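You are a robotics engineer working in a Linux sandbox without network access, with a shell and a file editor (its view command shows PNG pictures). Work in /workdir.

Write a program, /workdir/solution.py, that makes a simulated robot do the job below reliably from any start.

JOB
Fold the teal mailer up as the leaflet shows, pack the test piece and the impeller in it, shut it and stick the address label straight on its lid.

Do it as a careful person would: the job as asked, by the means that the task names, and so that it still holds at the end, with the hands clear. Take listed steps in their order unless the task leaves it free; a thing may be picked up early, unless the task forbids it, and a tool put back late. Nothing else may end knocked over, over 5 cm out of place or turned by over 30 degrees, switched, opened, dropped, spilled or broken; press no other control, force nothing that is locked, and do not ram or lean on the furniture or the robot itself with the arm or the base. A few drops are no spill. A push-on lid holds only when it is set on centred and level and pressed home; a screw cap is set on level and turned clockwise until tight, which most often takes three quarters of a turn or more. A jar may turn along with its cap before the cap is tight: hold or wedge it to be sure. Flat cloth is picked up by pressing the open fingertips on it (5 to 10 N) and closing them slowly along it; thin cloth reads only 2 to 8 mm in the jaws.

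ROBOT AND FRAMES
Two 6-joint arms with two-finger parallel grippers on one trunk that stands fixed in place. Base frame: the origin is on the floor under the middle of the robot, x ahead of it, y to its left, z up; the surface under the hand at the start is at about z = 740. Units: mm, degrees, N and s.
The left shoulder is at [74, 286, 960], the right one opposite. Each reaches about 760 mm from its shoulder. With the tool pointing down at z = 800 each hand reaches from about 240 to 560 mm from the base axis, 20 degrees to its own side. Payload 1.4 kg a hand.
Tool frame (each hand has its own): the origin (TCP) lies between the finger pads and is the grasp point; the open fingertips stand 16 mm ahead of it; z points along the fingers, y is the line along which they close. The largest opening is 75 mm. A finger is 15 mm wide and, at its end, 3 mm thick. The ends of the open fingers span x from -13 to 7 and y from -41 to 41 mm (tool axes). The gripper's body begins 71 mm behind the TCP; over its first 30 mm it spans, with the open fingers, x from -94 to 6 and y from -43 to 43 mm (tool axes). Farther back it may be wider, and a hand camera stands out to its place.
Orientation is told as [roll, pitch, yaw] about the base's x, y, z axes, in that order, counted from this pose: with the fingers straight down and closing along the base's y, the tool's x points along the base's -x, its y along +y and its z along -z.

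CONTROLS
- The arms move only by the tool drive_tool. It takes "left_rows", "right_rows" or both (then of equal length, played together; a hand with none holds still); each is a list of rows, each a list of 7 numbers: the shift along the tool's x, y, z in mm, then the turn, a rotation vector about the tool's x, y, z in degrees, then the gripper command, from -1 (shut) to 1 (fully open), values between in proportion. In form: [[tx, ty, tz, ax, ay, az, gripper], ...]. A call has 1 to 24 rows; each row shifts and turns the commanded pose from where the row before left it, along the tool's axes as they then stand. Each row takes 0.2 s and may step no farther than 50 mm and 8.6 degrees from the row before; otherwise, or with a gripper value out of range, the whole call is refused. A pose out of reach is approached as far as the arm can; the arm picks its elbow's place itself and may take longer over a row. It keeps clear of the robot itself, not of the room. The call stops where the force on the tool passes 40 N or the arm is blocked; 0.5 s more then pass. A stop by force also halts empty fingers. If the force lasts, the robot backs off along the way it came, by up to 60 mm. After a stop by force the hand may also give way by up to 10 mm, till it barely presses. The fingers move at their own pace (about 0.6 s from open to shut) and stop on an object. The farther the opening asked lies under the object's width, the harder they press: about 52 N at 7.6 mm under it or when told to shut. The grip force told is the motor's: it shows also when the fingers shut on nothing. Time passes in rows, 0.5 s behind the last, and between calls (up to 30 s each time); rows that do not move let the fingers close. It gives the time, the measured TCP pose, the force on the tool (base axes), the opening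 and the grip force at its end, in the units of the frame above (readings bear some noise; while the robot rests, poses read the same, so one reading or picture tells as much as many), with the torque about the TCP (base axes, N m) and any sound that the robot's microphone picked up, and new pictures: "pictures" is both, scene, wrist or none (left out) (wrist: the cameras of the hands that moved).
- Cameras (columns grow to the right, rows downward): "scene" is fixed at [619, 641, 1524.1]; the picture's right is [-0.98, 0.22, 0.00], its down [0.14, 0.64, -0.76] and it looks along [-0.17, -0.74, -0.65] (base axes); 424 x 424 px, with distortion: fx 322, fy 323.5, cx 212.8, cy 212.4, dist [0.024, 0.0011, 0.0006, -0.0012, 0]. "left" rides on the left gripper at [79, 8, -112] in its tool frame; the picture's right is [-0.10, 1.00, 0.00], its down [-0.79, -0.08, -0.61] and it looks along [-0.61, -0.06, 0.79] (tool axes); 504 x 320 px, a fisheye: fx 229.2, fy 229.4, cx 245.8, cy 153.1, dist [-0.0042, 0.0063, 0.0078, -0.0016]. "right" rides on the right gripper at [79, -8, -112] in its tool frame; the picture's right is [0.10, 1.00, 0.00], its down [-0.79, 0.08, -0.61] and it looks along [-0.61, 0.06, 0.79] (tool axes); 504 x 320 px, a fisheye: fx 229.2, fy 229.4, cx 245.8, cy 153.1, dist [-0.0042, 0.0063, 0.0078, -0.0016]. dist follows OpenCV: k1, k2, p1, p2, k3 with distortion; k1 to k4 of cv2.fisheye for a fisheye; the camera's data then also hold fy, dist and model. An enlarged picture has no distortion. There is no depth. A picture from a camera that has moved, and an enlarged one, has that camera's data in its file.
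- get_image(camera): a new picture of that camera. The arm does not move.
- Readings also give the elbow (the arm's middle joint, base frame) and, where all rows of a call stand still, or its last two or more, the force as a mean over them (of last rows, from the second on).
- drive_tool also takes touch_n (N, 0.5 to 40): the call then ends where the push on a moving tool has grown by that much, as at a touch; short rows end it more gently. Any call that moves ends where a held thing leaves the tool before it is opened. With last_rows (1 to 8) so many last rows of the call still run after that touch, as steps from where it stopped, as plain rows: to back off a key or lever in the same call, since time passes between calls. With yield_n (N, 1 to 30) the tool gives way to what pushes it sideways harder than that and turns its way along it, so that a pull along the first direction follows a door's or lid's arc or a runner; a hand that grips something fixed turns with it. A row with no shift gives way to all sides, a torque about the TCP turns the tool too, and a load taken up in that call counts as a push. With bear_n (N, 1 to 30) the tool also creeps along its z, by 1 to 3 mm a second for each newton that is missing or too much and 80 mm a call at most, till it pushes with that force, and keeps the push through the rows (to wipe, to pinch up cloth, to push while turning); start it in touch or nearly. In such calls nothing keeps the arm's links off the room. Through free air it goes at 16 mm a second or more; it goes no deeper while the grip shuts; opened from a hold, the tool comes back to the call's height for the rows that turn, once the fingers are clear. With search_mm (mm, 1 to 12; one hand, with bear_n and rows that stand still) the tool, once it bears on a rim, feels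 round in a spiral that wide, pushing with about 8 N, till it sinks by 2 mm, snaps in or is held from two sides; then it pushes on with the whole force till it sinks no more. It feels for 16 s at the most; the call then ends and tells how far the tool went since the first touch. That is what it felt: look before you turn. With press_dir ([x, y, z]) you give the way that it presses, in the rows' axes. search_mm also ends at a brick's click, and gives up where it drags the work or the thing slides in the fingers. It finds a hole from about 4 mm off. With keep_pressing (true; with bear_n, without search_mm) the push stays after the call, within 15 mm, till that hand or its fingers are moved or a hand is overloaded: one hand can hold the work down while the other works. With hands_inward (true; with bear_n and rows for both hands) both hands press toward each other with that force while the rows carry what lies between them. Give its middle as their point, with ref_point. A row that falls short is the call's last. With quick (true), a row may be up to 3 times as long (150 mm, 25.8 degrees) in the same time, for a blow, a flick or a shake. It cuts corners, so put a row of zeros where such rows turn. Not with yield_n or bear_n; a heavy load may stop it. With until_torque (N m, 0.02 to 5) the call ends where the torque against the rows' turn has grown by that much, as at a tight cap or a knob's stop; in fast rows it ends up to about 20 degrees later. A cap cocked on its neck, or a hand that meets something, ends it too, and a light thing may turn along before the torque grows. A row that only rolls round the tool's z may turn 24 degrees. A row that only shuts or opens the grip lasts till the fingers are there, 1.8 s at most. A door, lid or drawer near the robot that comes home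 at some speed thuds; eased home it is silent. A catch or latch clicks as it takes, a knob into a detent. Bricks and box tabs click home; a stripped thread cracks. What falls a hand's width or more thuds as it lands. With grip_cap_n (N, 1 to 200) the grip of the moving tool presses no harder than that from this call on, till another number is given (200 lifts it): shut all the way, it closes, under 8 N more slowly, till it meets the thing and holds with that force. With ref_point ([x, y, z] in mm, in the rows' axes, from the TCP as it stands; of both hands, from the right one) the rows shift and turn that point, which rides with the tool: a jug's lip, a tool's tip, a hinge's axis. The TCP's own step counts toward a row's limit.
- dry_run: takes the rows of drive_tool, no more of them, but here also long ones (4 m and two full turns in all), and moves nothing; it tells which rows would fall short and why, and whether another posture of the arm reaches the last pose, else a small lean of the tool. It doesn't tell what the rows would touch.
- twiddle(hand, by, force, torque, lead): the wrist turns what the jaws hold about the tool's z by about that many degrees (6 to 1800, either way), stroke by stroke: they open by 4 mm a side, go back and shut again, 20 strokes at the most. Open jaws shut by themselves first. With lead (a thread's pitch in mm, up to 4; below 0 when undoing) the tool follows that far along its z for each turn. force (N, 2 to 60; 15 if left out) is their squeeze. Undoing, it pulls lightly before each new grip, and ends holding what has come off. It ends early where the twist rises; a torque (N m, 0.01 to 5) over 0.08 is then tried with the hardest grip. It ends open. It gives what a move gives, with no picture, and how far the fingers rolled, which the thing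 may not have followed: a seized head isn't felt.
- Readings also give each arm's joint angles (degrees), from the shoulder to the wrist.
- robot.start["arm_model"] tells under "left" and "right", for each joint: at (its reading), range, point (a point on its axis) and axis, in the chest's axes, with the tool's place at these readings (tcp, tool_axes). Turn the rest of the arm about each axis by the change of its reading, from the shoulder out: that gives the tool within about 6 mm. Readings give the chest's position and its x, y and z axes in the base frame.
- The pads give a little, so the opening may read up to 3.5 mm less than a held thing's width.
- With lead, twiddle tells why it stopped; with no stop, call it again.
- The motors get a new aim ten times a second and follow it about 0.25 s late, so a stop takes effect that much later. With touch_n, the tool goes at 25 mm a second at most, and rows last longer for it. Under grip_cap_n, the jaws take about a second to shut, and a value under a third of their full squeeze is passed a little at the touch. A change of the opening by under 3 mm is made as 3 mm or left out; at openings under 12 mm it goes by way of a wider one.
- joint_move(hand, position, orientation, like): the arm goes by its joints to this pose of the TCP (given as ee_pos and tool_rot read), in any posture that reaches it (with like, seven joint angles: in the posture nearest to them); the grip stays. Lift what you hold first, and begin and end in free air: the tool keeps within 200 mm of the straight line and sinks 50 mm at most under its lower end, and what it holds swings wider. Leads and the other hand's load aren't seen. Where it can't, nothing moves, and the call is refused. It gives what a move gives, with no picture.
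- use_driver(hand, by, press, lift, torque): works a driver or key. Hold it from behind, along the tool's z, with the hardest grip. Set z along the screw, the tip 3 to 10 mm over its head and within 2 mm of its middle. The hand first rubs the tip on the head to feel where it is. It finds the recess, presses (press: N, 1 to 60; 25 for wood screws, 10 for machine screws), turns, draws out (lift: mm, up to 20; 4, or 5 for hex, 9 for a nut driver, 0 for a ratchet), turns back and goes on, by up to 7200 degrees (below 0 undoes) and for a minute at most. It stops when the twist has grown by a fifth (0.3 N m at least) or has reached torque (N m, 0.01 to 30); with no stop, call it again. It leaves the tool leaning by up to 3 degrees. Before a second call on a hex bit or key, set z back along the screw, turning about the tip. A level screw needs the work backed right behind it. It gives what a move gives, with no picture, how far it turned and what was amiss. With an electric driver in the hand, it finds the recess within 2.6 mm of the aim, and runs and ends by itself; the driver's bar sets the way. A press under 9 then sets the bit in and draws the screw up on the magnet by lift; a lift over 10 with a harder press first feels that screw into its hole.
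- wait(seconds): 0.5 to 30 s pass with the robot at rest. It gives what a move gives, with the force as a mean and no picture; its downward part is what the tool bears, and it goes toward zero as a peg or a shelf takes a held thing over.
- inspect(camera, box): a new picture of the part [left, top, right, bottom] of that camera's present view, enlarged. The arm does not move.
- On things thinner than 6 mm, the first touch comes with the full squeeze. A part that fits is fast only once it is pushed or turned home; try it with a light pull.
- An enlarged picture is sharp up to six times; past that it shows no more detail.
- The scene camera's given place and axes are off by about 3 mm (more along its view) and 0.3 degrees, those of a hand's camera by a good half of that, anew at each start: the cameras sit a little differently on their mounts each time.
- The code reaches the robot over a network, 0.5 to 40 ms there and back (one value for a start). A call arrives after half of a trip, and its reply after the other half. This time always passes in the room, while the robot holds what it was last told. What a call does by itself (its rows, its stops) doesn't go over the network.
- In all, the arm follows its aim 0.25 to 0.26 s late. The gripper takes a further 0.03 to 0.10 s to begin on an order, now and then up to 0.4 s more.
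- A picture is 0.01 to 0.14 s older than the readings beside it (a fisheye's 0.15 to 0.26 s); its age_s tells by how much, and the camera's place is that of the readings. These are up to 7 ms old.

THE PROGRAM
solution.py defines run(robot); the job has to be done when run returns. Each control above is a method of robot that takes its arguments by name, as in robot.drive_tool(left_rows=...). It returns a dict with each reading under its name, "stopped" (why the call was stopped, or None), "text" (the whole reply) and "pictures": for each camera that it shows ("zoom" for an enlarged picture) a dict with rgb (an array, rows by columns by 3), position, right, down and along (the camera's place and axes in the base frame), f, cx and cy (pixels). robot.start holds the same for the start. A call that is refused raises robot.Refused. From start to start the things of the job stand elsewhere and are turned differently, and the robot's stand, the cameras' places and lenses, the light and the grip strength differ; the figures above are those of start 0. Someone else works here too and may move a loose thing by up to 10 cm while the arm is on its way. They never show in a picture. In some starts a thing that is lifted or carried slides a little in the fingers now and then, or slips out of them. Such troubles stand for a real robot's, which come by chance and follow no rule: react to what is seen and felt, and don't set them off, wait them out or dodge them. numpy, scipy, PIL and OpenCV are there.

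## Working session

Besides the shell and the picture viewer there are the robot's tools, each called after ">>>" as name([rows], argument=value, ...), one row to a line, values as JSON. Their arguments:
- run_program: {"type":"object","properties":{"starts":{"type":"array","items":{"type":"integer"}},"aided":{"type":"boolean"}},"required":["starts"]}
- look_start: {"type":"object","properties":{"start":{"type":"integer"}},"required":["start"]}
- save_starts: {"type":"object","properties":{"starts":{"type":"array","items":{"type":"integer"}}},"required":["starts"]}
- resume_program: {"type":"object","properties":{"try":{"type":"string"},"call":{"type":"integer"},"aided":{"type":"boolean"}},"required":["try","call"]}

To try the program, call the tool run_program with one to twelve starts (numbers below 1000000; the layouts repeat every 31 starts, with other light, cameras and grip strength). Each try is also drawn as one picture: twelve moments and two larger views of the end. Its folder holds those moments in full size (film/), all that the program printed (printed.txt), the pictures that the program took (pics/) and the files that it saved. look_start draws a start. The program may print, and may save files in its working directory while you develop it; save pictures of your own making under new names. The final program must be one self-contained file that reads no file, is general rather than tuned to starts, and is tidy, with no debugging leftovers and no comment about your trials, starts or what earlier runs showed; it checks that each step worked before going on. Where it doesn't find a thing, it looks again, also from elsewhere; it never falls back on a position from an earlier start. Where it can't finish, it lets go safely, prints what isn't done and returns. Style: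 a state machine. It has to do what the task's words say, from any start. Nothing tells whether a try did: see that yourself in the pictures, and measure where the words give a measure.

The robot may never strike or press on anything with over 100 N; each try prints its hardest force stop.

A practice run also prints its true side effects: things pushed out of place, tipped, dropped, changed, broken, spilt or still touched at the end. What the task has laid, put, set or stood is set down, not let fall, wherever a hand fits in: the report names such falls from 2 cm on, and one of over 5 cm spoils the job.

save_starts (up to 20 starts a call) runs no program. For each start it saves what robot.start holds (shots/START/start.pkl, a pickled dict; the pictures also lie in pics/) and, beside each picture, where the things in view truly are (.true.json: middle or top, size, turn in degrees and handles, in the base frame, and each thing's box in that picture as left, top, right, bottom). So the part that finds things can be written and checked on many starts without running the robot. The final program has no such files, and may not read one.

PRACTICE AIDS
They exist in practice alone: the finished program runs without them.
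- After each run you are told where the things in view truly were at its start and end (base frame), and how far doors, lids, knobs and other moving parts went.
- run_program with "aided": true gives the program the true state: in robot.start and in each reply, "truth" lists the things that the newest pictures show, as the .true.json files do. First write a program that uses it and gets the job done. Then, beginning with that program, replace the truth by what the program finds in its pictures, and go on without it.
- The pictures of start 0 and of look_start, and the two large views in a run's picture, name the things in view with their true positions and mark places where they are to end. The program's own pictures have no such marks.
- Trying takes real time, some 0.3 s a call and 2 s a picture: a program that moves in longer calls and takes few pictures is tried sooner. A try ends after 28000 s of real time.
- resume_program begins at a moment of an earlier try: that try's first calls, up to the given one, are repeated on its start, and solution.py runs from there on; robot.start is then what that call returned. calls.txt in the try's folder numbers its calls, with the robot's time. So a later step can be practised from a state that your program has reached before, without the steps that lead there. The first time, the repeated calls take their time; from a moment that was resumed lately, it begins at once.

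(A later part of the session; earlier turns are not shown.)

```bash
cd /workdir && cat fin/b_card.py fin/c_vis.py ld.py
```

```text
# ------------------------------------------------------- mailer and label

SIGN = {1: '+', -1: '-'}
HAND = {1: 'right', -1: 'left'}


class Panel:
    """A flat piece, hinged to its parent along a line through hinge."""

    def __init__(self, corners, parent=None, hinge=(0, 0), axis=EX):
        self.parent, self.hinge, self.axis = parent, np.array([*hinge, 1.5]), axis
        corners = np.array(corners, float)
        sides = np.roll(corners, -1, 0) - corners
        rim = [(a + side * k / count, side / count) for a, side in zip(corners, sides)
               for count in [int(norm(side) / 7) + 1] for k in range(count)]
        self.rim, self.along = (np.pad(np.array(v), ((0, 0), (0, 1))) for v in zip(*rim))
        hull = cv2.convexHull(corners.astype('f4'))[:, 0]
        self.normals = np.array([unit([dy, -dx]) for dx, dy in np.roll(hull, -1, 0) - hull])
        self.offsets = np.sum(hull * self.normals, 1)


def mirrored(half):
    return half + [(-x, y) for x, y in half[::-1]]


def mailer_panels():
    panels = {
        'floor': Panel(mirrored([(93.3, -56.5), (93.3, 56.5)])),
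        'front': Panel(mirrored([(2, -109.6), (6, -111.2), (9.5, -115), (11, -120.5), (91, -120.5), (91, -56.5)]),
                       'floor', (0, -56.5), -EX),
        'back': Panel(mirrored([(91, 56.5), (91, 119.5)]), 'floor', (0, 56.5)),
        'lid': Panel(mirrored([(83.5, 119.5), (83.5, 229)]), 'back', (0, 119.5)),
        'flap': Panel(mirrored([(78, 229), (78, 265.5), (76.4, 273.7), (71.9, 280.7), (64.5, 285.9), (56, 287.6)]),
                      'lid', (0, 229))}
    ear = [(90, 60), (139.5, 60), (143.3, 64), (143.3, 102), (119, 116), (90, 118.3)]
    inner = [(225.5, 17), (228.5, 18), (228.5, 41), (225.5, 42), (225.5, 51), (163.1, 54)]
    wing = [(82.2, 123), (95, 125.4), (100.3, 127.8), (109.5, 134.2), (118.5, 143.1), (130, 158.3),
            (137, 169.5), (137, 204.5), (82.2, 224)]
    for s, sign in SIGN.items():
        for name, parent, crease, corners in (
                ('front ear', 'front', 90, [(x, -y) for x, y in ear[::-1]]),
                ('back ear', 'back', 90, ear),
                ('outer', 'floor', 93.3, [(93.3, -58.4), (156.3, -58.4), (156.3, 58.4), (93.3, 58.4)]),
                ('top', 'outer' + sign, 156.3, [(156.3, -56), (163.1, -54), (163.1, 54), (156.3, 56)]),
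                ('inner', 'top' + sign, 163.1, [(x, -y) for x, y in inner[::-1]] + inner),
                ('wing', 'lid', 82.2, wing)):
            panels[name + sign] = Panel([(s * x, y) for x, y in corners[::s]], parent, (s * crease, 0), -s * EY)
    return panels


class Sheet:
    """Hinged panels; the state holds the place of the first and the angle of each other one."""
    panels, thickness = {}, 0

    def __init__(self, **state):
        self.state = {**dict.fromkeys(['x', 'y', 'yaw', 'pitch', 'roll', *self.panels], 0.0), 'z': TABLE, **state}

    def __getitem__(self, name):
        return self.state[name]

    def but(self, **state):
        return type(self)(**{**self.state, **state})

    @property
    def origin(self):
        return np.array([self['x'], self['y'], self['z']])

    @property
    def axes(self):
        return rot(EZ, self['yaw']) @ rot(EX, self['pitch']) @ rot(EY, self['roll'])

    def point(self, *p):
        return self.origin + self.axes @ p

    def frames(self):
        """For each panel, the turn and shift from the flat pattern into the room."""
        out = {}
        for name, panel in self.panels.items():
            R, t = out[panel.parent] if panel.parent else (self.axes, self.origin)
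            fold = rot(panel.axis, self[name])
            out[name] = R @ fold, t + R @ (panel.hinge - fold @ panel.hinge)
        return out

    def rims(self, eye):
        """For each panel, points round the face turned to eye, and the steps between them."""
        return [(panel.rim @ R.T + t + R[:, 2] * self.thickness * (np.dot(eye - t, R[:, 2]) > 1.5), panel.along @ R.T)
                for panel, (R, t) in zip(self.panels.values(), self.frames().values())]

    def distance(self, points):
        nearest = np.full(len(points), np.inf)
        for panel, (R, t) in zip(self.panels.values(), self.frames().values()):
            p = (points - t) @ R
            beyond = np.maximum((p[:, :2] @ panel.normals.T - panel.offsets).max(1), 0)
            nearest = np.minimum(nearest, np.hypot(beyond, p[:, 2] - 1.5) - 1.5)
        return nearest


class Mailer(Sheet):
    panels, thickness, colour = mailer_panels(), 3, 'teal'

    def aimed(self, side, heading, pitch, roll):
        """Tool axes for the hand at that side; heading 0 is toward the lid, 90 toward the middle."""
        return pointing(self['yaw'] + 90 + side * heading, pitch, -side * roll)


class Label(Sheet):
    """The barcode end, which overhangs the feeder, is at y = -45."""
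    panels, colour = {'label': Panel(mirrored([(30, -45), (30, 45)]))}, 'white'


def crease_moment(angle, length):
    """What it takes to hold a fresh crease at that angle."""
    return 3.6e-5 * length * np.clip(max(13, 0.48 * angle), 0, max(angle, 0))


# ------------------------------------------------------------------ vision

TABLE_TINT = np.array([1.0, 0.94, 0.85])


def camera_axes(picture):
    u, _, v = np.linalg.svd(np.stack([picture['right'], picture['down'], picture['along']], 1))
    return u @ v


def project(picture, p):
    """Pixels of points given in the camera's axes."""
    x, y, z = np.moveaxis(p, -1, 0)
    k = picture.get('dist')
    if picture.get('model') == 'fisheye':
        r = np.hypot(x, y) + 1e-9
        angle = np.minimum(np.arctan2(r, z), 1.6)
        stretch = angle * np.polyval([*k[3::-1], 1], angle ** 2) / r
        u, v = x * stretch, y * stretch
    else:
        u, v = (np.clip(w / np.maximum(z, 1), -2, 2) for w in (x, y))
        if k is not None:
            r2 = u * u + v * v
            stretch = np.polyval([k[4], k[1], k[0], 1], r2)
            u, v = (u * stretch + 2 * k[2] * u * v + k[3] * (r2 + 2 * u * u),
                    v * stretch + 2 * k[3] * u * v + k[2] * (r2 + 2 * v * v))
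    return np.stack([picture['f'] * u + picture['cx'], picture.get('fy', picture['f']) * v + picture['cy']], -1)


class View:
    """A picture, freed of its colour cast, with the place of its camera."""

    def __init__(self, picture, eye, axes):
        self.picture, self.eye, self.axes = picture, eye, axes
        rgb = cv2.GaussianBlur(picture['rgb'].astype('f4'), (0, 0), 0.7)
        lit = rgb[rgb.min(2) > 0.35 * np.percentile(rgb.min(2), 95)]
        warmth = lit[:, 0] / (lit[:, 1] + lit[:, 2] + 1)
        table = np.median(lit[warmth >= np.percentile(warmth, 70)], 0)
        self.rgb = rgb * np.clip(TABLE_TINT * table[0] / (table + 1), 0.7, 1.4).astype('f4')
        self.hidden = (rgb.max(2) < 10).astype('u1')
        red, cyan, grey = self.rgb[..., 0], self.rgb[..., 1:].min(2), self.rgb.min(2)
        # For each colour: an image whose steps mark its edges, and how much a pixel is of it.
        self.colours = {'teal': (cyan - red, (cyan - red) / (cyan + red + 20) / 0.34),
                        'white': (grey, grey / np.percentile(grey, 99) * 0.8)}

    def pixels(self, points):
        return project(self.picture, (points - self.eye) @ self.axes)

    def sample(self, image, pixels, outside=0):
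        return map_coordinates(image, [pixels[..., 1], pixels[..., 0]], float, order=1, cval=outside)

    def hide_balls(self, centres, radii):
        p = (centres - self.eye) @ self.axes
        for pixel, depth, far, radius in zip(self.pixels(centres), p[:, 2], norm(p, axis=1), radii):
            if depth > 0.2 * far and far > 1.3 * radius:
                size = self.picture['f'] * radius / np.sqrt(far * depth)
                cv2.circle(self.hidden, pixel.astype(int).tolist(), int(size) + 2, 1, -1)

    def hide_gripper(self, p, R, gap, spare):
        g = gap / 2
        finger = np.array([(7, g, 16), (7, g + 3, 16), (-5, g, 16), (-5, g + 3, 16), (7, g + 24, -50),
                           (7, g + 24, -70), (7, g, -70), (-94, g, -60), (-94, g + 24, -60), (-50, g, -28)])
        palm = np.array(list(itertools.product((-94, 7), (-g - 24, -43, 0, 43, g + 24), (-63, -90, -130))))
        for corners in (finger, finger * [1, -1, 1], palm):
            hull = cv2.convexHull(self.pixels(corners @ R.T + p).astype('i4'))
            cv2.fillConvexPoly(self.hidden, hull, 1)
            cv2.polylines(self.hidden, [hull], True, 1, 2 * spare)

    def silhouette(self, sheet):
        mask = np.zeros_like(self.hidden)
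        rims = [points for points, _ in sheet.rims(self.eye)]
        pixels = np.round(self.pixels(np.vstack(rims)) * 8).astype('i4')
        for polygon in np.split(pixels, np.cumsum([len(rim) for rim in rims[:-1]])):
            cv2.fillPoly(mask, [polygon], 1, shift=3)
        return mask

    def evidence(self, colour):
        """From 1 where a pixel is of that colour to -1 where it is not; 0 where it is hidden."""
        return (np.clip(5 * (self.colours[colour][1] - 0.5), -1, 1) * (1 - self.hidden)).astype('f4')

    def edges(self, sheet, reach):
        """Where the sheet's outline is seen within reach pixels of where it should be.

        Gives the rim points found, their pixels and normals, and how many were looked for.
        """
        points, along = (np.vstack(v) for v in zip(*sheet.rims(self.eye)))
        pixels = self.pixels(points + along / 2)
        normals = (self.pixels(points + along) - self.pixels(points)) @ [[0, -1], [1, 0]]
        normals /= norm(normals, axis=1, keepdims=True) + 1e-9
        mask = cv2.morphologyEx(self.silhouette(sheet), cv2.MORPH_CLOSE, np.ones((5, 5), 'u1'))
        step = self.sample(mask, pixels - 3 * normals) - self.sample(mask, pixels + 3 * normals)
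        index = np.flatnonzero((abs(step) > 0.9) & (self.sample(self.hidden, pixels, 1) == 0))
        pixels, normals = pixels[index], normals[index] * np.sign(step[index])[:, None]

        offsets = np.arange(-reach - 3, reach + 3.1, 0.5)
        lines = pixels[:, None] + normals[:, None] * offsets[:, None]
        level, share = (self.sample(image, lines) for image in self.colours[sheet.colour])
        hidden = self.sample(self.hidden, lines, 1) > 0
        drop = level[:, :-2] - level[:, 2:]
        before, here, after = drop[:, 4:-6], drop[:, 5:-5], drop[:, 6:-4]
        inside, outside = share[:, 1:-11], share[:, 11:-1]
        edge = (inside > 0.4) & (outside < 0.6 * inside) & ~hidden[:, 1:-11] & ~hidden[:, 11:-1]
        edge &= (here >= before) & (here >= after) & (here > 0.12 * (level[:, 1:-11] - level[:, 11:-1]))
        offsets = offsets[6:-6] + np.clip(0.25 * (after - before) / (2 * here - before - after + 1e-6), -0.5, 0.5)
        found = np.flatnonzero(edge.any(1))
        offsets = offsets[found, np.argmin(np.where(edge, abs(offsets), np.inf), 1)[found]]
        return index[found], pixels[found] + normals[found] * offsets[:, None], normals[found], len(index)


def rim_points(sheet, eye):
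    return np.vstack([points + along / 2 for points, along in sheet.rims(eye)])


def overlap(sheet, views):
    """A cost that falls as the silhouette covers more of the sheet's colour and less of anything else."""
    evidence = [view.evidence(sheet.colour) for view in views]
    return lambda trial: -sum(np.vdot(view.silhouette(trial), e) for view, e in zip(views, evidence))


def fit(sheet, views, sigma, search=True):
    """Adjust the parts of the state that sigma names to the pictures.

    Gives the new sheet, the spread left in each part, and the share of the outline that was seen in place.
    """
    names, spread = list(sigma), np.array(list(sigma.values()), float)

    def moved(x):
        return sheet.but(**{name: sheet[name] + change for name, change in zip(names, x)})

    x = np.zeros(len(names))
    if search:
        cost = overlap(sheet, views)
        x, _ = descend(lambda x: cost(moved(x)) / 60 + np.sum((x / spread) ** 2), x, spread, 3)
    for reach in (10, 6, 3, 3):
        matches = [view.edges(moved(x), reach) for view in views]

        def residual(x):
            trial = moved(x)
            return np.concatenate([np.sum((view.pixels(rim_points(trial, view.eye)[index]) - pixels) * normals, 1)
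                                   for view, (index, pixels, normals, _) in zip(views, matches)])

        x, left = solve(residual, x, spread, reach / 3, 2)
    return moved(x), dict(zip(names, left)), np.sum(abs(residual(x)) < 2) / max(sum(m[3] for m in matches), 30)


class Plan:
    """A view redrawn as seen from straight above, at one height; rows run along x, columns along y."""

    def __init__(self, view, height, xs, ys, step):
        self.step = step
        self.grid = np.stack(np.meshgrid(np.arange(*xs, step), np.arange(*ys, step), height, indexing='ij'), -1)[:, :, 0]
        self.pixels = view.pixels(self.grid).astype('f4')
        self.rgb = self.draw(view.rgb)
        self.seen = self.draw(1 - view.hidden) > 0

    def draw(self, image):
        return cv2.remap(image, self.pixels, None, cv2.INTER_LINEAR)

    def peak(self, score):
        return self.grid[np.unravel_index(np.argmax(score), score.shape)]


def find_blank(view):
    """The flat mailer, wherever it lies, and the share of its outline that was seen."""
    plan = Plan(view, TABLE, (150, 740), (-450, 450), 5.0)
    centre = plan.peak(cv2.GaussianBlur(np.maximum(plan.draw(view.evidence('teal')), 0), (0, 0), 18))
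    cost = overlap(Mailer(), [view])

    def laid(x):
        middle = centre + [x[0], x[1], 0] - rot(EZ, x[2]) @ [0, 55, 0]
        return Mailer(x=middle[0], y=middle[1], yaw=wrap(x[2]))

    trials = [descend(lambda x: cost(laid(x)), np.array([0, 0, yaw]), [20, 20, 10], 1) for yaw in range(0, 360, 30)]
    blank, _, seen = fit(laid(min(trials, key=lambda trial: trial[1])[0]), [view], dict(x=15, y=15, yaw=6))
    return blank, seen


import glob,pickle,json,time,sys,os
os.chdir('/workdir')
exec(''.join(open(f).read() for f in sorted(glob.glob('/workdir/fin/[a-y]_*.py'))),globals())
np.set_printoptions(precision=1,suppress=True,linewidth=200)
TRUE={'front':'front wall','back':'back wall','lid':'lid','flap':'tuck flap'}
for _n,_s in (('+','right '),('-','left ')):
    TRUE.update({k+_n:_s+v for k,v in {'front ear':'front ear','back ear':'back ear','outer':'outer wall','top':'wall top','inner':'inner wall','wing':'lid wing'}.items()})
def things(n):
    T={}
    for f in glob.glob(f'shots/{n}/pics/*.true.json'):
        for t in json.load(open(f))['things']: T[t['name']]=t
    return T
def reading(r,h): return np.array(r[h+'_ee_pos']),Rotation.from_euler('xyz',r[h+'_tool_rot'],degrees=True).as_matrix()@np.diag([-1.,1,-1])
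def overlay(v,sheets,gamma=.75):
    im=(255*np.clip(v.rgb/np.percentile(v.rgb,99),0,1)**gamma).astype('u1'); im[v.hidden>0]=im[v.hidden>0]//2+np.array([50,0,50],'u1')
    for s,col in zip(sheets,((255,0,0),(255,255,0))):
        for p,_ in s.rims(v.eye): cv2.polylines(im,[np.round(v.pixels(p)*8).astype('i4')],True,col,1,cv2.LINE_AA,3)
    return im
def sheet(ims,nc,sc=1):
    ims=[cv2.resize(i,None,fx=sc,fy=sc,interpolation=cv2.INTER_AREA if sc<1 else cv2.INTER_CUBIC) for i in ims]; h,w=max(i.shape[0] for i in ims),max(i.shape[1] for i in ims)
    M=np.zeros((h*((len(ims)+nc-1)//nc),w*min(nc,len(ims)),3),'u1')
    for k,i in enumerate(ims): M[h*(k//nc):h*(k//nc)+i.shape[0],w*(k%nc):w*(k%nc)+i.shape[1]]=i
    cv2.imwrite('/workdir/pics/m.png',M[...,::-1])
```

```bash
cd /workdir && cat src/mot3.py src/col.py src/dev.py src/box.py src/kin.py
```

```text
KQ=np.array([80,80,80,10,10,10.]); FR=np.array([.25,.85,.55,.6,.6,.36]); FLEX=np.array([.15,.06,.1,.06,.075,.09])
PLAY=np.array([.15,.05,0,.03,.05,.03]); TABLE=740.
OTHER={'left':'right','right':'left'}
def frame(z,x):
    z=unit(z); x=np.asarray(x,float); x=unit(x-z*(x@z)); return np.stack([x,np.cross(z,x),z],1)
def cs(a): return np.cos(np.radians(a)),np.sin(np.radians(a))
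def pointing(az,al,roll=0):
    d=rot(EZ,az)@EX; c,s=cs(al)
    return frame(d*c-EZ*s,d*s+EZ*c)@rot(EZ,roll)
class P:
    def __init__(s,p,R,g=None,F=(0,0,0),at=(1,0,16),T=(0,0,0)):
        s.R=R; s.at=np.array(at,float); s.tip=np.array(p,float); s.p=s.tip-R@s.at; s.g=g; s.F=np.array(F,float); s.T=np.array(T,float)
    def wrench(s): return np.r_[s.F/1000,np.cross(s.R@s.at,s.F)/1000+s.T]
    def but(s,shift=(0,0,0),**k): return P(**{**dict(p=s.tip+shift,R=s.R,g=None,F=s.F,at=s.at,T=s.T),**k})
    def free(s,shift=(0,0,0),g=None): return P(s.tip+shift,s.R,g,at=s.at)
def tfk(h,q,x):
    p,R=fk(h,q+x[:6]); b=np.array([60,300*SIDE[h],900.]); Rb=rv(x[9:12]); return Rb@(p-b)+b+x[6:9],Rb@R
def tik(h,p,R,x):
    b=np.array([60,300*SIDE[h],900.]); Rb=rv(x[9:12]); q=ik(h,Rb.T@(p-b-x[6:9])+b,Rb.T@R)
    return None if q is None else q-x[:6]
class Bot:
    def __init__(s,robot,cal):
        s.x={h:np.array(cal[h]) for h in SIDE}
        s.robot=robot; s.r=robot.start; s.calls=0; s.truth={}
        s.cmd={h:s.meas(h) for h in SIDE}; s.gap={h:min(75,s.r[h+'_finger_gap']) for h in SIDE}
        s.sg={h:np.zeros(6) for h in SIDE}; s.des={h:P(*s.true(h),at=(0,0,0)) for h in SIDE}
        s.note(robot.start)
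    def note(s,r):
        for t in r.get('truth',[]) or []: s.truth[t['name'].replace('teal mailer ','')]=t
        if 'left_ee_pos' in r: s.r=r
        return r
    def call(s,name,**k):
        s.calls+=1; r=s.note(getattr(s.robot,name)(**k))
        odd={k:v for k,v in r.items() if not k.startswith(('left','right','chest','stopped')) and k not in('taken','time_s','text','pictures','truth','stopped','arm_model')}
        if odd: print('  ODD',str(odd)[:150])
        if 'lick' in r.get('text',''): print('  TEXT',[l for l in r['text'].split('\n') if 'lick' in l])
        return r
    def meas(s,h): return np.array(s.r[h+'_ee_pos']),rpy(s.r[h+'_tool_rot'])
    def strain(s,h):
        q=ik(h,*s.meas(h)); return q,ik(h,*s.cmd[h])-q-FR*s.sg[h]
    def true(s,h):
        q,e=s.strain(h); return tfk(h,q-PLAY*s.sg[h]-FLEX*e,s.x[h])
    def tip(s,h):
        p,R=s.true(h); return p+R@s.des[h].at
    def tipjac(s,h):
        q,e=s.strain(h); J=jac(h,q); return (J[:3]+np.cross(J[3:].T,s.meas(h)[1]@s.des[h].at).T)/1000
    def push(s,h):
        W=1/(KQ*np.radians(FR)); return np.linalg.lstsq(s.tipjac(h).T*W[:,None],KQ*np.radians(s.strain(h)[1])*W,rcond=None)[0]
    def give(s,h):
        J=s.tipjac(h); return J*((1+FLEX)/KQ)@J.T*1000
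    def joints(s,h,w):
        """Joint angles for the way point; near a wrist limit the tool leans and the tip stays."""
        R=w.R
        for _ in range(8):
            q=tik(h,w.tip-R@w.at,R,s.x[h])
            if q is None or margin(q)>3: break
            R=tfk(h,np.clip(q,LO+4,HI-4),s.x[h])[1]
        if margin(q)<1 or np.linalg.norm(vr(R.T@w.R))>20: raise RuntimeError(f'reach {h} {w.tip} {q}')
        return q
    def aim(s,h,q,qp,wrench):
        s.sg[h]=np.clip(s.sg[h]+(q-qp)/0.15,-1,1)
        return np.clip(q+(FR+PLAY)*s.sg[h]+np.degrees(jac(h,q).T@wrench/KQ)*(1+FLEX),LO+.5,HI-.5)
    def swing(s,**to):
        Q={h:(s.joints(h,s.des[h]),s.joints(h,w)) for h,w in to.items()}
        for h,w in to.items():
            if w.g is not None: s.gap[h]=w.g
        m=1
        for h,(a,c) in Q.items():
            T=[fk(h,a+(c-a)*f) for f in np.linspace(0,1,9)]
            m=max(m,int(np.ceil(8*max(max(np.linalg.norm(u[0]-v[0])/45,np.linalg.norm(vr(u[1].T@v[1]))/7.5) for u,v in zip(T,T[1:])))))
        seq={h:[(s.aim(h,a+(c-a)*(k+1)/m,a+(c-a)*k/m,np.zeros(6)),s.gap[h]) for k in range(m)] for h,(a,c) in Q.items()}
        s.des.update(to); return s.play(seq,{})
    def go(s,step=20,turn=5,kw={},df=5,**paths):
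        seq={h:[] for h in paths}
        for i in range(max(len(v) for v in paths.values())):
            tg={h:v[min(i,len(v)-1)] for h,v in paths.items()}; cur=s.des
            m=max(1,*[int(np.ceil(max(np.linalg.norm(tg[h].p-cur[h].p)/step,np.linalg.norm(vr(cur[h].R.T@tg[h].R))/turn+np.linalg.norm(tg[h].F-cur[h].F)/df+np.linalg.norm(tg[h].T-cur[h].T))-1e-6)) for h in paths])
            for h in paths:
                a,t=cur[h],tg[h]; qp=s.joints(h,a); a0=a.p+a.R@t.at; g0=s.gap[h]
                if t.g is not None: s.gap[h]=t.g
                for k in range(1,m+1):
                    f=k/m; q=s.joints(h,P(a0+(t.tip-a0)*f,a.R@rv(vr(a.R.T@t.R)*f),at=t.at))
                    seq[h].append((s.aim(h,q,qp,a.wrench()*(1-f)+t.wrench()*f),s.gap[h])); qp=q
                s.des[h]=t
        return s.play(seq,kw)
    def play(s,seq,kw):
        N=len(next(iter(seq.values())))
        Q={k:[x[0] for x in seq[k]] if k in seq else [ik(k,*s.cmd[k])]*N for k in SIDE}
        cl=min(clearance(a,c,s.gap['left'],s.gap['right']) for a,c in zip(Q['left'],Q['right'])); bd=min(body_clear(k,a) for k in seq for a in Q[k]); mg=min(margin(a) for k in seq for a in Q[k])
        if cl<10 or bd<10 or mg<2: print('  ! arm %.0f body %.0f joint %.0f'%(cl,bd,mg),whoarm(Q,s.gap),{k:s.des[k].tip for k in seq})
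        near(s,seq)
        a=0
        while a<N:
            args={}
            for h in seq:
                rows=[];p,R=s.cmd[h]
                for q,g in seq[h][a:a+24]:
                    p2,R2=fk(h,q); t,w=R.T@(p2-p),vr(R.T@R2); k=min(1,49.9/max(np.linalg.norm(t),1e-9),8.55/max(np.linalg.norm(w),1e-9))
                    rows.append([float(x) for x in [*t*k,*w*k,g/37.5-1]]);p,R=p+R@t*k,R@rv(w*k)
                args[h+'_rows']=rows; s.cmd[h]=(p,R)
            r=s.call('drive_tool',**args,**kw); a+=24
            bad=[k+r[k] for k in r if 'reach' in k]+([r['stopped']] if r['stopped'] else [])
            if bad:
                for h in seq: s.cmd[h]=s.meas(h)
                if 'left the tool' in bad[-1]:
                    a+=int(bad[-1].split('row ')[1].split()[0])-25; print('  (',bad,')'); continue
                for h in seq: s.des[h]=P(*s.true(h),at=(0,0,0))
                raise RuntimeError(str(bad))
        return r
    def trim(s,h,n,target=None,limit=30,times=3,tol=.7):
        """Raise the push along n until the tip has got to where it should be."""
        for _ in range(times):
            w=s.des[h]; goal=w.tip if target is None else target(); e=n@(goal-s.tip(h))
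            if abs(e)<tol: break
            f=np.clip(1.2*e/(n@s.give(h)@n),-n@w.F,limit-n@w.F)
            s.go(**{h:[w.but(F=w.F+f*n)]})
CLINK=[1,1,2,2,3,4,4,4,4,4,4,4,4]
CAPS=np.array([[-183,-31,44,-25,8,5,39],[7,-13,-1,11,10,-9,39],[-62,2,-7,-20,1,69,33],[-2,0,35,5,1,71,31],[-6,2,-8,12,0,-1,32],[-42,-4,-100,-44,-9,-162,27],[-92,-36,-80,-92,36,-80,5],[-6,-45,-73,2,36,-77,3],[56,-3,-114,97,8,-120,9],[5,3,18,3,14,-55,3],[0,3,16,-97,23,-55,3],[5,-3,18,3,-14,-55,3],[0,-3,16,-97,-23,-55,3]],float)
def capsules(h,q,gap):
    p,R,P,A=fk(h,q,True); y=A[1]; z5=A[4]*SIDE[h]
    fr=lambda x:np.stack([unit(x),y,np.cross(unit(x),y)],1)
    O=np.array([P[2],P[3],P[4],P[4],p])[CLINK]; M=np.array([fr(P[2]-P[1]),fr(P[3]-P[2]),fr(P[4]-P[3]),np.stack([R[:,2],np.cross(z5,R[:,2]),z5],1),R])[CLINK]
    out=[]
    for a in (0,3):
        v=CAPS[:,a:a+3].copy(); v[-4:-2,1]+=gap/2; v[-2:,1]-=gap/2; v[8,1]*=SIDE[h]; out.append(O+np.einsum('kij,kj->ki',M,v))
    return out
def segd(a0,a1,b0,b1):
    d1,d2,r=a1-a0,b1-b0,a0-b0; dot=lambda u,v:np.sum(u*v,-1)
    a,e,f,c,b=dot(d1,d1)+1e-9,dot(d2,d2)+1e-9,dot(d2,r),dot(d1,r),dot(d1,d2)
    s=np.clip((b*f-c*e)/(a*e-b*b+1e-6),0,1); t=np.clip((b*s+f)/e,0,1); s=np.clip((b*t-c)/a,0,1)
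    return np.linalg.norm(r+d1*s[...,None]-d2*t[...,None],axis=-1)
def clearance(ql,qr,gl=0,gr=0):
    (a0,a1),(b0,b1)=capsules('left',ql,gl),capsules('right',qr,gr); r=CAPS[:,6]
    return float((segd(a0[:,None],a1[:,None],b0[None],b1[None])-r[:,None]-r[None]).min())
def body_clear(h,q,gap=0):
    a0,a1=capsules(h,q,gap); p=a0[:,None]+(a1-a0)[:,None]*np.linspace(0,1,6)[:,None]
    e=np.maximum([-100,-440,770]-p,p-[162,440,880]); return float(((np.linalg.norm(np.maximum(e,0),axis=-1)+np.minimum(e.max(-1),0)).min(1)-CAPS[:,6]).min())
import pickle,base64,traceback
np.set_printoptions(precision=1,suppress=True,linewidth=200)
TRUE={'front':'front wall','back':'back wall','lid':'lid','flap':'tuck flap'}
for _n,_s in (('+','right '),('-','left ')):
    TRUE.update({k+_n:_s+v for k,v in dict(fear='front ear',bear='back ear',outer='outer wall',top='wall top',inner='inner wall',wing='lid wing').items()})
FAKE=False; SHOTS=[]
def zoom(b,pt,half=35):
    p=b.scene; c=np.array(pt)-p['position']; u=p['f']*c@p['right']/(c@p['along'])+p['cx']; v=p['f']*c@p['down']/(c@p['along'])+p['cy']
    u=np.clip(u,half,424-half);v=np.clip(v,half,424-half)
    return b.call('inspect',camera='scene',box=[int(u-half),int(v-half),int(u+half),int(v+half)])
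def look(b,m,cam='zoom',half=60,update=True,tag=''):
    if FAKE: return
    r=zoom(b,m.W(0,20,50),half) if cam=='zoom' else b.call('get_image',camera=cam)
    seen={t['name'].replace('teal mailer ','') for t in r['truth']}; t=b.truth['teal mailer']
    SHOTS.append(dict(cam=r['pictures'][cam],name=cam,truth=r['truth'],true={h:b.true(h) for h in SIDE},meas={h:b.meas(h) for h in SIDE},gap=dict(b.gap),x=b.x))
    a={k:b.truth[v]['now'] for k,v in TRUE.items() if v in seen}
    print(f' {tag} t={b.r["time_s"]:.0f} box',t['centre'] if 'teal mailer' in seen else '?',t['yaw'],'tilt',t['tilt'],' '.join(f'{k}={v:.0f}' for k,v in a.items() if abs(v)>.6))
    if update:
        m.a.update(a)
        if 'teal mailer' in seen: m.c[:2]=t['centre'][:2]; m.yaw=t['yaw']
def show(b,m,h,tag=''):
    if FAKE: return
    p=b.tip(h); d=b.des[h]
    print('  ',tag,h[0],'tip',m.M.T@(p-m.c),'err',m.M.T@(p-d.tip),'rot',m.M.T@vr(b.true(h)[1]@d.R.T),'push',m.M.T@b.push(h),'gap',b.r[h+'_finger_gap'])
CAPN='upper upper fore fore pitch body rail rail camera fing edge fing edge'.split(); NOW={}
def whoarm(Q,gap):
    out=[]
    for k,(ql,qr) in enumerate(zip(Q['left'],Q['right'])):
        (a0,a1),(b0,b1)=capsules('left',ql,gap['left']),capsules('right',qr,gap['right']); r=CAPS[:,6]
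        D=segd(a0[:,None],a1[:,None],b0[None],b1[None])-r[:,None]-r[None]; i,j=np.unravel_index(D.argmin(),D.shape); out.append((D.min(),f'{CAPN[i]}/{CAPN[j]}@{k}/{len(Q["left"])}'))
    return min(out)[1]
def near(b,seq):
    if not FAKE: return
    for h in seq:
        worst={}
        for q,g in seq[h]:
            p,R=tfk(h,q,b.x[h]); q=ik(h,p,R); a0,a1=capsules(h,q,g); a0[9:]+=.55*(a1-a0)[9:]; pts=(a0[:,None]+(a1-a0)[:,None]*np.linspace(0,1,8)[:,None]).reshape(-1,3); r=np.repeat(CAPS[:,6],8)
            G=box_gap(NOW['m'],pts); G['table']=pts[:,2]-TABLE
            for k,d in G.items(): i=np.argmin(d-r); worst[k]=min(worst.get(k,(99,)),(round(float(d[i]-r[i])),CAPN[i//8]))
        bad=[f'{k}:{v[1]}{v[0]:+d}' for k,v in worst.items() if v[0]<10 and not(k=='front' and v[1] in('fing','edge'))]; f=traceback.extract_stack()[-4]
        if bad: print('  ~',h,*bad,'|',f.name,f.line[:60])
MARKS={}
def mark(b,m,name):
    MARKS[name]=pickle.dumps(({k:v for k,v in b.__dict__.items() if k not in('robot','r','des')},{h:w.__dict__ for h,w in b.des.items()},m.__dict__))
    print('== mark',name,'call',b.calls)
def run(robot):
    if RESUME:
        bd,des,md=pickle.loads(base64.b64decode(RESUME[1])); b=Bot(robot,bd['x']); b.__dict__.update(bd)
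        for h in des: b.des[h].__dict__.update(des[h])
        m=Box((0,0),0); m.__dict__.update(md); names=[f.__name__ for f in STAGES]; todo=STAGES[names.index(RESUME[0])+1:]
    else:
        t=[t for t in robot.start['truth'] if t['name']=='teal mailer'][0]
        n={433:22 if t['centre'][1]<0 else 8,441:25}[round(t['centre'][0])]
        b=Bot(robot,CAL[n]); b.scene={k:v for k,v in robot.start['pictures']['scene'].items() if k!='rgb'}; m=Box(t['centre'],t['yaw']); todo=STAGES
    NOW['m']=m
    try:
        for f in todo: f(b,m); mark(b,m,f.__name__)
    except Exception: print(traceback.format_exc()[-700:])
    if not FAKE: pickle.dump(MARKS,open('marks.pkl','wb')); pickle.dump(SHOTS,open('shots.pkl','wb'))
def _panels():
    out={'floor':(None,None,None,[(-93.3,-56.5),(93.3,-56.5),(93.3,56.5),(-93.3,56.5)]),
     'front':('floor',(0,-56.5),-EX,[(-91,-120.5),(-11,-120.5),(-9.5,-115),(-5.5,-111),(0,-109.5),(5.5,-111),(9.5,-115),(11,-120.5),(91,-120.5),(91,-56.5),(-91,-56.5)]),
     'back':('floor',(0,56.5),EX,[(-91,56.5),(91,56.5),(91,119.5),(-91,119.5)]),
     'lid':('back',(0,119.5),EX,[(-83.5,119.5),(83.5,119.5),(83.5,229),(-83.5,229)]),
     'flap':('lid',(0,229),EX,[(-78,229),(78,229),(78,265.5),(76.4,273.7),(71.9,280.7),(64.5,285.9),(56,287.6),(-56,287.6),(-64.5,285.9),(-71.9,280.7),(-76.4,273.7),(-78,265.5)])}
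    ear=[(90,60),(139.5,60),(143.3,64),(143.3,102),(119,116),(90,118.3)]
    for s,n in ((1,'+'),(-1,'-')):
        for name,parent,x,poly in (('fear','front',90,[(x,-y) for x,y in ear[::-1]]),('bear','back',90,ear),
            ('outer','floor',93.3,[(93.3,-58.4),(156.3,-58.4),(156.3,58.4),(93.3,58.4)]),
            ('top','outer'+n,156.3,[(156.3,-56),(163.1,-54),(163.1,54),(156.3,56)]),
            ('inner','top'+n,163.1,[(163.1,-54),(225.5,-51),(225.5,51),(163.1,54)]),
            ('wing','lid',82.2,[(82.2,123),(95,125.4),(100.3,127.8),(109.5,134.2),(118.5,143.1),(130,158.3),(137,169.5),(137,204.5),(82.2,224)])):
            out[name+n]=(parent,(s*x,0),-s*EY,[(s*x,y) for x,y in poly[::s]])
    return out
PANELS=_panels(); SIGN={1:'+',-1:'-'}
class Box:
    def __init__(s,c,yaw): s.c=np.array([c[0],c[1],TABLE]); s.yaw=yaw; s.a={k:0. for k in PANELS if k!='floor'}
    @property
    def M(s): return rot(EZ,s.yaw)
    def W(s,*p): return s.c+s.M@np.array(p,float)
    def frame(s,name,**a):
        if name=='floor': return s.M,s.c
        parent,at,axis,_=PANELS[name]; R,t=s.frame(parent,**a); at=np.array([*at,1.5]); Q=rot(axis,a.get(name,s.a[name]))
        return R@Q,t+R@(at-Q@at)
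def moment(angle,length): return .0065*length/182*min(angle,max(13,.48*angle))
def box_gap(m,pts,skip=()):
    """Distance from each point to each panel."""
    out={}
    for k,(_,_,_,poly) in PANELS.items():
        if k in skip: continue
        R,t=m.frame(k); p=(pts-t)@R; A=cv2.convexHull(np.array(poly,'f4'))[:,0]; E=np.roll(A,-1,0)-A; N=np.stack([E[:,1],-E[:,0]],1); N/=np.linalg.norm(N,axis=1)[:,None]
        d=np.maximum((p[:,:2]@N.T-np.sum(A*N,1)).max(1),0); out[k]=np.hypot(d,p[:,2]-1.5)-1.5
    return out
import cv2
import numpy as np
from scipy.spatial.transform import Rotation as Rot
DOWN=np.diag([-1.,1,-1])
EX,EY,EZ=np.eye(3)
def rv(v): return Rot.from_rotvec(np.radians(v)).as_matrix()
def vr(R): return np.degrees(Rot.from_matrix(R).as_rotvec())
def rpy(a): return Rot.from_euler('xyz',a,degrees=True).as_matrix()@DOWN
def torpy(R): return Rot.from_matrix(R@DOWN).as_euler('xyz',degrees=True)
def unit(v): v=np.asarray(v,float); return v/np.linalg.norm(v)
SIDE={'left':1,'right':-1}
LO=np.array([-148,-88,2,-88,2,-118.]); HI=np.array([173,118,175,88,178,118.])
Q0=np.array([0,0,90,0,90,0.])
def chain(h):
    s=SIDE[h]
    P=np.array([[60,300*s,919.1],[80,300*s,960],[80,300*s,1224],[325,300*s,1284],[399,300*s,1284],[434.3,300*s,1284]],float)
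    A=np.array([[0,0,-s],[0,1,0],[0,1,0],[0,1,0],[0,0,s],[-s,0,0]],float)
    return P,A,np.array([565.3,300*s,1240]),np.array([[0,0,1],[0,1,0],[-1,0,0.]])
def rot(a,deg):
    t=np.radians(deg); K=np.array([[0,-a[2],a[1]],[a[2],0,-a[0]],[-a[1],a[0],0]])
    return np.eye(3)+np.sin(t)*K+(1-np.cos(t))*K@K
def fk(h,q,full=False):
    P,A,p,R=chain(h)
    for i in range(6):
        Ri=rot(A[i],q[i]-Q0[i])
        P[i+1:]=(P[i+1:]-P[i])@Ri.T+P[i];A[i+1:]=A[i+1:]@Ri.T;p=Ri@(p-P[i])+P[i];R=Ri@R
    return (p,R,P,A) if full else (p,R)
def jac(h,q):
    p,R,P,A=fk(h,q,True)
    return np.vstack([np.cross(A,p-P).T,A.T])   # mm/rad, rad/rad
def ik(h,p,R):
    s=SIDE[h]
    W=p-44*R[:,0]*1-166.3*R[:,2]
    d=W[:2]-[60,300*s]; az=np.arctan2(d[1],d[0]); r=np.hypot(*d)-20; z=W[2]-960
    Rl=rot(EZ,-np.degrees(az))@R
    t=Rl[:,2]
    yaw=np.degrees(np.arcsin(np.clip(t[1],-1,1))); pitch=np.degrees(np.arctan2(-t[2],t[0]))
    if pitch<-90: pitch+=360
    R5=rot(EY,pitch)@rot(EZ,yaw)
    x=R5.T@Rl[:,0]
    roll=np.degrees(np.arctan2(x[1],-x[2]))
    r-=74*np.cos(np.radians(pitch)); z+=74*np.sin(np.radians(pitch))
    L1,L2=264,np.hypot(245,60); D=np.hypot(r,z)
    c=(D*D-L1*L1-L2*L2)/(2*L1*L2)
    if abs(c)>1: return None
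    e=np.arccos(c)
    q2=np.degrees(np.arctan2(r,z)-np.arctan2(L2*np.sin(e),L1+L2*np.cos(e)))
    q3=np.degrees(e+np.arctan2(60,245))
    return np.array([-s*np.degrees(az),q2,q3,pitch-q2-(q3-90),90+s*yaw,-s*roll])
def margin(q): return -99 if q is None else float(np.min(np.minimum(q-LO,HI-q)))
```

```bash
cd /workdir && cat src/s1.py src/s2.py
```

```text
HOME={h:P((300,330*SIDE[h],900),rot(EZ,20*SIDE[h])@DOWN) for h in SIDE}
def ease(b,h,w):
    q=tik(h,w.p,w.R,b.x[h]); return min(margin(q),body_clear(h,q)) if margin(q)>0 else margin(q)
def best(b,h,options): return max(options,key=lambda ws:min(ease(b,h,w) for w in ws))
def aside(b,m):
    h='left'; b.swing(right=HOME['right'].but(g=0))
    for name,to in (('impeller',(520,450)),('test piece',(430,480))):
        t=b.truth[name]; p=np.array([*t['centre'][:2],TABLE+4]); to=np.array([*to,TABLE+4])
        a,c=best(b,h,[(P(p,pointing(t['yaw']+k,90,180)),P(to,pointing(10,90,180))) for k in (0,90,180,270)])
        b.swing(left=a.free((0,0,70),75)); b.go(left=[a,a.but(g=40),a,a,a.free((0,0,50))],step=25)
        b.swing(left=c.free((0,0,50))); b.go(left=[c,c.but(g=75),c,c.free((0,0,70))],step=25)
        t['centre'][:2]=to[:2]; t['yaw']=10
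def drag(b,m):
    h='left'; to=Box((410,110),m.yaw)
    w=[P(x.W(0,20,3),pointing(0,90,180)) for x in (m,to)]
    b.swing(left=w[0].free((0,0,50),0)); b.go(left=[w[0].free((0,0,8)),w[0],w[0].but(F=(0,0,-8))])
    f=5*unit(w[1].tip-w[0].tip)
    b.go(left=[w[0].but(F=f-8*EZ),w[1].but(F=f-8*EZ),w[1].but(F=-8*EZ),w[1],w[1].free((0,0,50))])
    m.c[:]=to.c; look(b,m,'left')
GX=30
def held(m,a,r=22,g=None,dn=0,T=0,off=0,F=(0,0,0),fl=0):
    """Front wall in the jaws at a degrees from the table, the floor raised by fl about the back crease."""
    co,si=cs(a); cf,sf=cs(fl)
    return P(m.W(GX,56.5-113*cf-r*co-off*si,1.5+113*sf+r*si-off*co),pointing(m.yaw+90,a,90),g,m.M@F-dn*EZ,T=-T*m.M[:,0])
def pin(m): return P(m.W(GX,85,3),pointing(m.yaw-100,42,-90))
def lift(b,m):
    W,M=m.W,m.M; h='left'; w=pin(m); gap=40; push=5
    R=pointing(m.yaw+90,85,90); at=(1,-np.sign(R[:,1]@M[:,1])*gap/2,16); Q=lambda p,g=None,F=(0,0,0):P(p,R,g,F,at)
    b.swing(right=w.free((0,0,70),0),left=Q(W(GX,-135,60),gap))
    b.go(right=[w.free((0,0,10)),w,w.but(F=-18*EZ)],left=[Q(W(GX,-127,8)),Q(W(GX,-126,0)),Q(W(GX,-126,0),F=-3*EZ)])
    b.go(left=[Q(W(GX,-120,0),F=M@[0,3,-3]),Q(W(GX,-120,0),F=M@[0,push+1,-3])],step=3); show(b,m,h)
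    path=[]
    for a in (2,5,10,15,20,25,30,35,40):
        co,si=cs(a); T=.3+moment(a,182)/.177; path.append(Q(W(GX,56.5-175*co,175*si),F=M@[0,push*co+T*si,-push*si+T*co]))
    b.go(left=path,step=16); show(b,m,h)
    b.go(left=[Q(W(GX,-125,175*si)),Q(W(GX,-150,175*si))],step=15); look(b,m,h,update=False)
def front(b,m):
    W,M=m.W,m.M; h='left'; w=pin(m)
    R=pointing(m.yaw+90,25,90); at=(1,-np.sign(R[2,1])*25,16); Q=lambda p,g=None,F=(0,0,0):P(p,R,g,F,at)
    b.go(left=[Q(W(GX,-150,70),50),Q(W(GX,-135,12)),Q(W(GX,-110,15)),Q(W(GX,-75,30))],turn=8); show(b,m,h)
    b.go(left=[held(m,27,22,0,off=-16,fl=12),held(m,27,22,0,off=-6,fl=12),held(m,27,22,0,fl=14),held(m,27,22,0,fl=14)]); show(b,m,h)
    def up(fl,T=None):
        co,si=cs(fl); n=(moment(fl,182)-.1)/.113 if T is None else T; return held(m,fl+10,fl=fl,F=(0,n*si+.1*fl*co,n*co-.1*fl*si),T=.1)
    b.go(left=[up(a) for a in range(20,91,10)]); b.call('wait',seconds=2); show(b,m,h); look(b,m,update=False)
    b.go(left=[up(70,2),up(50,0).free()])
    b.go(right=[w,w.free((0,0,30)),P(W(GX,345,110),w.R)],step=40); look(b,m,update=False)
    b.go(left=[held(m,42,fl=25),held(m,35,dn=3),held(m,35,dn=10,T=.15)]); show(b,m,h); look(b,m)
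def back(b,m):
    W,M=m.W,m.M
    def push(th,r,al,extra=0):
        co,si=cs(th); n=min(moment(th,182),.0065*max(0,th-45))/r*850+extra
        return P(W(GX,56.5+r*co+4*si,1.5+r*si-4*co),pointing(m.yaw-90,al,-90),F=M@[0,-n*si,n*co])
    w=push(45,56,18)
    b.go(right=[w.free(M@[0,140,50]),w.free(M@[0,60,5]),w.free(M@[0,10,0])],step=30)
    path=[w,push(60,54,18),push(75,54,18),push(90,54,18),push(105,54,22),push(120,54,32),push(135,54,46),push(150,54,60,8)]
    b.go(right=path,left=[held(m,35,dn=12,T=.15,F=.3*w.F@M*[0,-1,0]) for w in path],step=10); show(b,m,'right'); show(b,m,'left')
    hinge=lambda:(b.tip('left')-held(m,35).tip)@M[:,1]*M[:,1]
    b.trim('right',unit(path[-1].F),target=lambda:path[-1].tip+hinge(),limit=28); show(b,m,'right'); b.call('wait',seconds=5); show(b,m,'right'); look(b,m,update=False)
    b.go(right=[push(135,54,46),push(110,54,30).free(),push(80,54,25).free(),push(80,54,25).free(M@[0,50,30])],left=[held(m,35,dn=8)],step=15); m.a.update(back=83,front=35); look(b,m)
def carry(b,m):
    m.a.update(back=83)
    b.go(left=[held(m,a,dn=6,T=moment(a,182)*.7) for a in range(45,96,10)],right=[P((330,-300,900),pointing(60,70,-90))],step=40)
    b.call('wait',seconds=1); b.go(left=[held(m,62,dn=3,T=.05)])
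    to=Box((445,30),-112); path=[]
    for f in np.linspace(0,1,7)[1:]:
        x=Box(m.c+(to.c-m.c)*f,m.yaw+f*((to.yaw-m.yaw+180)%360-180)); path.append(held(x,62,dn=3,T=.05))
    m.c[:]=to.c; m.yaw=to.yaw; m.a['front']=52; b.go(left=path,turn=7); look(b,m,'left',update=False)
    b.go(left=[held(m,52),held(m,52,g=40),held(m,52),held(m,52,90)]); look(b,m,'left',update=False)
    b.swing(left=P((330,250,900),pointing(-30,70,180)),right=P((330,-250,900),pointing(30,70,180))); m.a['front']=52; look(b,m)
STAGES=[aside,drag,lift,front,back,carry]
HAND={1:'right',-1:'left'}
def aimed(m,s,az,al,roll): return pointing(m.yaw+90+s*az,al,-s*roll)
def hold(m,s,a,r=25,g=None,dn=0,T=0,lean=32,tilt=0,F=(0,0,0),up=0):
    """The holder's grip on the front wall while side s is worked on; tilt lifts that side."""
    co,si=cs(a); cl,sl=cs(lean); u=np.array([0,-co,si]); x=np.array([s,0,0.])
    R=frame(x*sl-u*cl,-x*cl-u*sl); p=np.array([-38*s,-56.5,1.5])+r*u
    Q=rot(-s*EY,tilt); e=np.array([-93.3*s,0,0]); p=e+Q@(p-e)+up*EZ
    return P(m.W(*p),m.M@Q@R,g,m.M@F-dn*EZ,T=-T*m.M@Q[:,0])
def worker(m,s,al,lean):
    """Tool pointing inward at al below level, the jaws closing across the side crease, leaning toward the lid."""
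    co,si=cs(al); cl,sl=cs(lean); d=np.array([-s*co,0,-si]); return m.M@frame(d*cl+EY*sl,d*sl-EY*cl)
def take(b,m,s):
    h=HAND[-s]; a=m.a['front']; w=hold(m,s,a,28); out=-w.R[:,2]
    b.swing(**{h:w.free(out*85,36)}); b.go(**{h:[w.free(out*40),w,w.but(g=0),w,w]}); show(b,m,h)
    b.go(**{h:[hold(m,s,x,28,dn=12,T=.0065*(x-a)) for x in np.linspace(a,84,5)[1:]]}); m.a['front']=84; look(b,m,h,update=False)
    to=Box((420,60),-90); b.go(**{h:[hold(to,s,84,28,dn=3,T=.2),hold(to,s,84,28,dn=12,T=.2)]}); m.c[:]=to.c; m.yaw=to.yaw; show(b,m,h); look(b,m,h)
def ears(b,m,s):
    h=HAND[s]; W=m.W
    for name,e,end,turns in (('fear',-1,153,((70,45,110),(58,36,110),(82,36,148),(92,36,165))),('bear',1,166,[(70,45,230)]*3+[(62,45,236)])):
        name+=SIGN[s]
        def at(a,r=43,off=5,load=1):
            R,t=m.frame(name,**{name:a}); n=moment(max(a,0),58)/r*850*load
            return P(R@[s*(90+r),e*(56.5+20),1.5-off]+t,aimed(m,s,*[np.interp(a,(0,95,140,165),x) for x in zip(*turns)]),F=n*R[:,2])
        w=at(min(m.a[name],0)-(30 if e>0 else 15),52); out=-w.R[:,2]
        b.swing(**{h:w.free(out*60,0)})
        b.go(**{h:[w]+[at(a) for a in np.linspace(0,end,9)]},step=14,turn=7); show(b,m,h); b.call('wait',seconds=2); look(b,m,HAND[-s],update=False)
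        w=at(108,load=0); m.a[name]=92; b.go(**{h:[at(135,load=.5),w,w.free(-w.R[:,2]*70)]})
    look(b,m,HAND[-s])
def clasping(m,s,turn=0,tilt=0,up=0,g=None,F=(0,0,0),z=14,y=-3,lean=25):
    """The grip on the ear tips or the finished wall of side s; turn moves it with the back ear, tilt lifts the other side."""
    v=np.array([0,-45,42.]); p=np.array([s*90,y,z])+rot(EX,turn)@v-v
    e=np.array([s*93.3,0,0]); T=rot(s*EY,tilt); p=e+T@(p-e)+up*EZ
    return P(m.W(*p),m.M@T@m.M.T@worker(m,s,90,lean),g,m.M@F)
def upright(b,m,s):
    h=HAND[s]; o=HAND[-s]; H=lambda f=0:hold(m,s,90,28,dn=10,T=.23,F=(0,f,0))
    def at(a,f=0):
        Q=rot(EX,a-90); c=np.array([0,56.5,1.5]); u=Q@(np.array([s*89,18,36])-c)
        return P(m.W(*c+u),m.M@Q@m.M.T@worker(m,s,90,41),F=f*m.M@unit(np.cross(EX,u)))
    a=m.a['back']; w=at(a); out=-w.R[:,2]
    b.swing(**{h:w.free(out*65,34)}); b.go(**{h:[w.free(out*20),w,w.but(g=0),w,w],o:[H()]}); show(b,m,h)
    b.go(**{h:[at(x,3) for x in np.linspace(a,93,5)[1:]]+[at(93,5)]},step=7); show(b,m,h); look(b,m,o,update=False)
    w=at(90); b.go(**{h:[w,w.but(g=26),w,w.free(-w.R[:,2]*12)]}); look(b,m,o)
def clasp(b,m,s):
    h=HAND[s]; o=HAND[-s]
    a=m.a['back']-91; w=clasping(m,s,a,y=-3,z=14)
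    b.go(**{h:[w.free((0,0,20)),w]}); show(b,m,h)
    b.go(**{h:[w.but(g=0),w,w,w,w,w]},kw=dict(grip_cap_n=7)); show(b,m,h); look(b,m,h,update=False)
    for f in (3,6):
        b.go(**{h:[clasping(m,s,1,y=-3,z=14,F=(0,-.3*f,-.95*f))]},step=4); show(b,m,h,f); look(b,m,o,update=False)
    w=b.des[h]; b.go(**{h:[w.but(g=0),w,w]},kw=dict(grip_cap_n=200)); b.go(**{h:[w.but(F=-5*EZ)]}); show(b,m,h)
    v=hold(m,s,90,28); b.go(**{o:[v,v.but(g=30),v,v.free(-v.R[:,2]*70)]}); look(b,m,h)
def raise_side(b,m,s):
    h=HAND[s]; o=HAND[-s]; W,M=m.W,m.M; H=lambda tilt,dn=0,f=0,up=0:clasping(m,-s,0,tilt,up,F=(s*f,0,-dn))
    def at(a,r,al,load=1):
        co,si=cs(a); n=moment(a,117)/r*1000*load
        return P(W(s*(93.3+r*co+3*si),0,1.5+r*si-3*co),worker(m,s,al,30),F=M@[-s*n*si,0,n*co])
    R=worker(m,s,45,30)
    b.swing(**{h:P(W(s*255,-20,90),R)}); b.go(**{o:[H(0,2),H(0,up=4),H(12,up=4)]}); look(b,m,h,update=False)
    b.go(**{h:[P(W(s*240,-15,45),R),P(W(s*200,0,30),R)]},step=25)
    b.go(**{h:[at(30,100,42),at(45,90,34),at(58,85,26),at(70,84,22),at(88,88,22)],o:[H(6,up=3),H(0,4),H(0,8),H(0,8,1),H(0,8,2)]},step=12); show(b,m,h); show(b,m,o); look(b,m,o)
def roll(b,m,s):
    h=HAND[s]; o=HAND[-s]; W,M=m.W,m.M; H=lambda dn,f=0:clasping(m,-s,F=(s*f,0,-dn))
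    up=np.sign(worker(m,s,22,30)[2,1])
    def at(al,gap,z,f=4.5,dn=0,x=96,tip=-1,y=0,lean=30): return P(W(s*x,y,z),worker(m,s,al,lean),gap,M@[-s*f,0,-dn],at=(1,tip*up*gap/2,16))
    b.go(**{h:[at(22,g,90,2,x=97,tip=1) for g in (12,24,36,48,48)]},df=50)
    b.go(**{h:[at(22,48,47,4),at(35,48,46,4.5,1),at(60,48,44,4,2),at(90,48,40,2,3)],o:[H(8,4),H(8,4),H(8,4),H(8,2)]},turn=7); show(b,m,h); look(b,m,o,update=False)
    b.go(**{h:[at(90,42,38,1,3),at(90,36,35,0,3),at(90,26,33,0,3,y=-10,lean=26),at(90,18,31,0,2,y=-20,lean=22),at(90,11,31,0,1,y=-20,lean=22),at(90,11,31,0,1,y=-20,lean=22)],o:[H(8)]}); show(b,m,h); look(b,m,o,update=False)
    R=worker(m,s,90,22); Q=lambda d,f=0,g=None:P(W(s*90,-20,31)+d*R[:,2],R,g,f*R[:,2])
    b.go(**{h:[Q(0,2,0)]+[Q(0,2)]*4},kw=dict(grip_cap_n=12)); show(b,m,h); look(b,m,o,update=False)
    for d,f in ((2,10),(5,16),(9,21),(13,25)):
        b.go(**{h:[Q(d,f)]},step=4); show(b,m,h,f); look(b,m,o,update=False)
    d=(b.tip(h)-Q(0).tip)@R[:,2]; b.go(**{h:[Q(d,3),Q(d,0,30),Q(d),Q(d)]},kw=dict(grip_cap_n=200)); look(b,m,o,update=False)
def swap(b,m,s):
    h=HAND[s]; o=HAND[-s]; w=clasping(m,s); v=b.des[o].free()
    b.go(**{h:[b.des[h].but(g=30),b.des[h].but()]}); look(b,m,o)
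    w=clasping(m,s); b.go(**{h:[w,w.but(g=0),w,w.but(F=-6*EZ)]})
    b.go(**{o:[v,v.but(g=30),v,v.free(-v.R[:,2]*80)]}); b.go(**{o:[b.des[o].but(g=0)]}); look(b,m,h)
def swap1(b,m): swap(b,m,1)
def raise2(b,m): raise_side(b,m,-1)
def roll2(b,m): roll(b,m,-1)
def take1(b,m): take(b,m,-1)
def ears1(b,m): ears(b,m,-1)
def upright1(b,m): upright(b,m,-1)
def clasp1(b,m): clasp(b,m,-1)
def ears2(b,m): ears(b,m,1)
def raise1(b,m): raise_side(b,m,1)
def roll1(b,m): roll(b,m,1)
STAGES+=[take1,ears1,upright1,clasp1,ears2,raise1,roll1,swap1,raise2,roll2]
```

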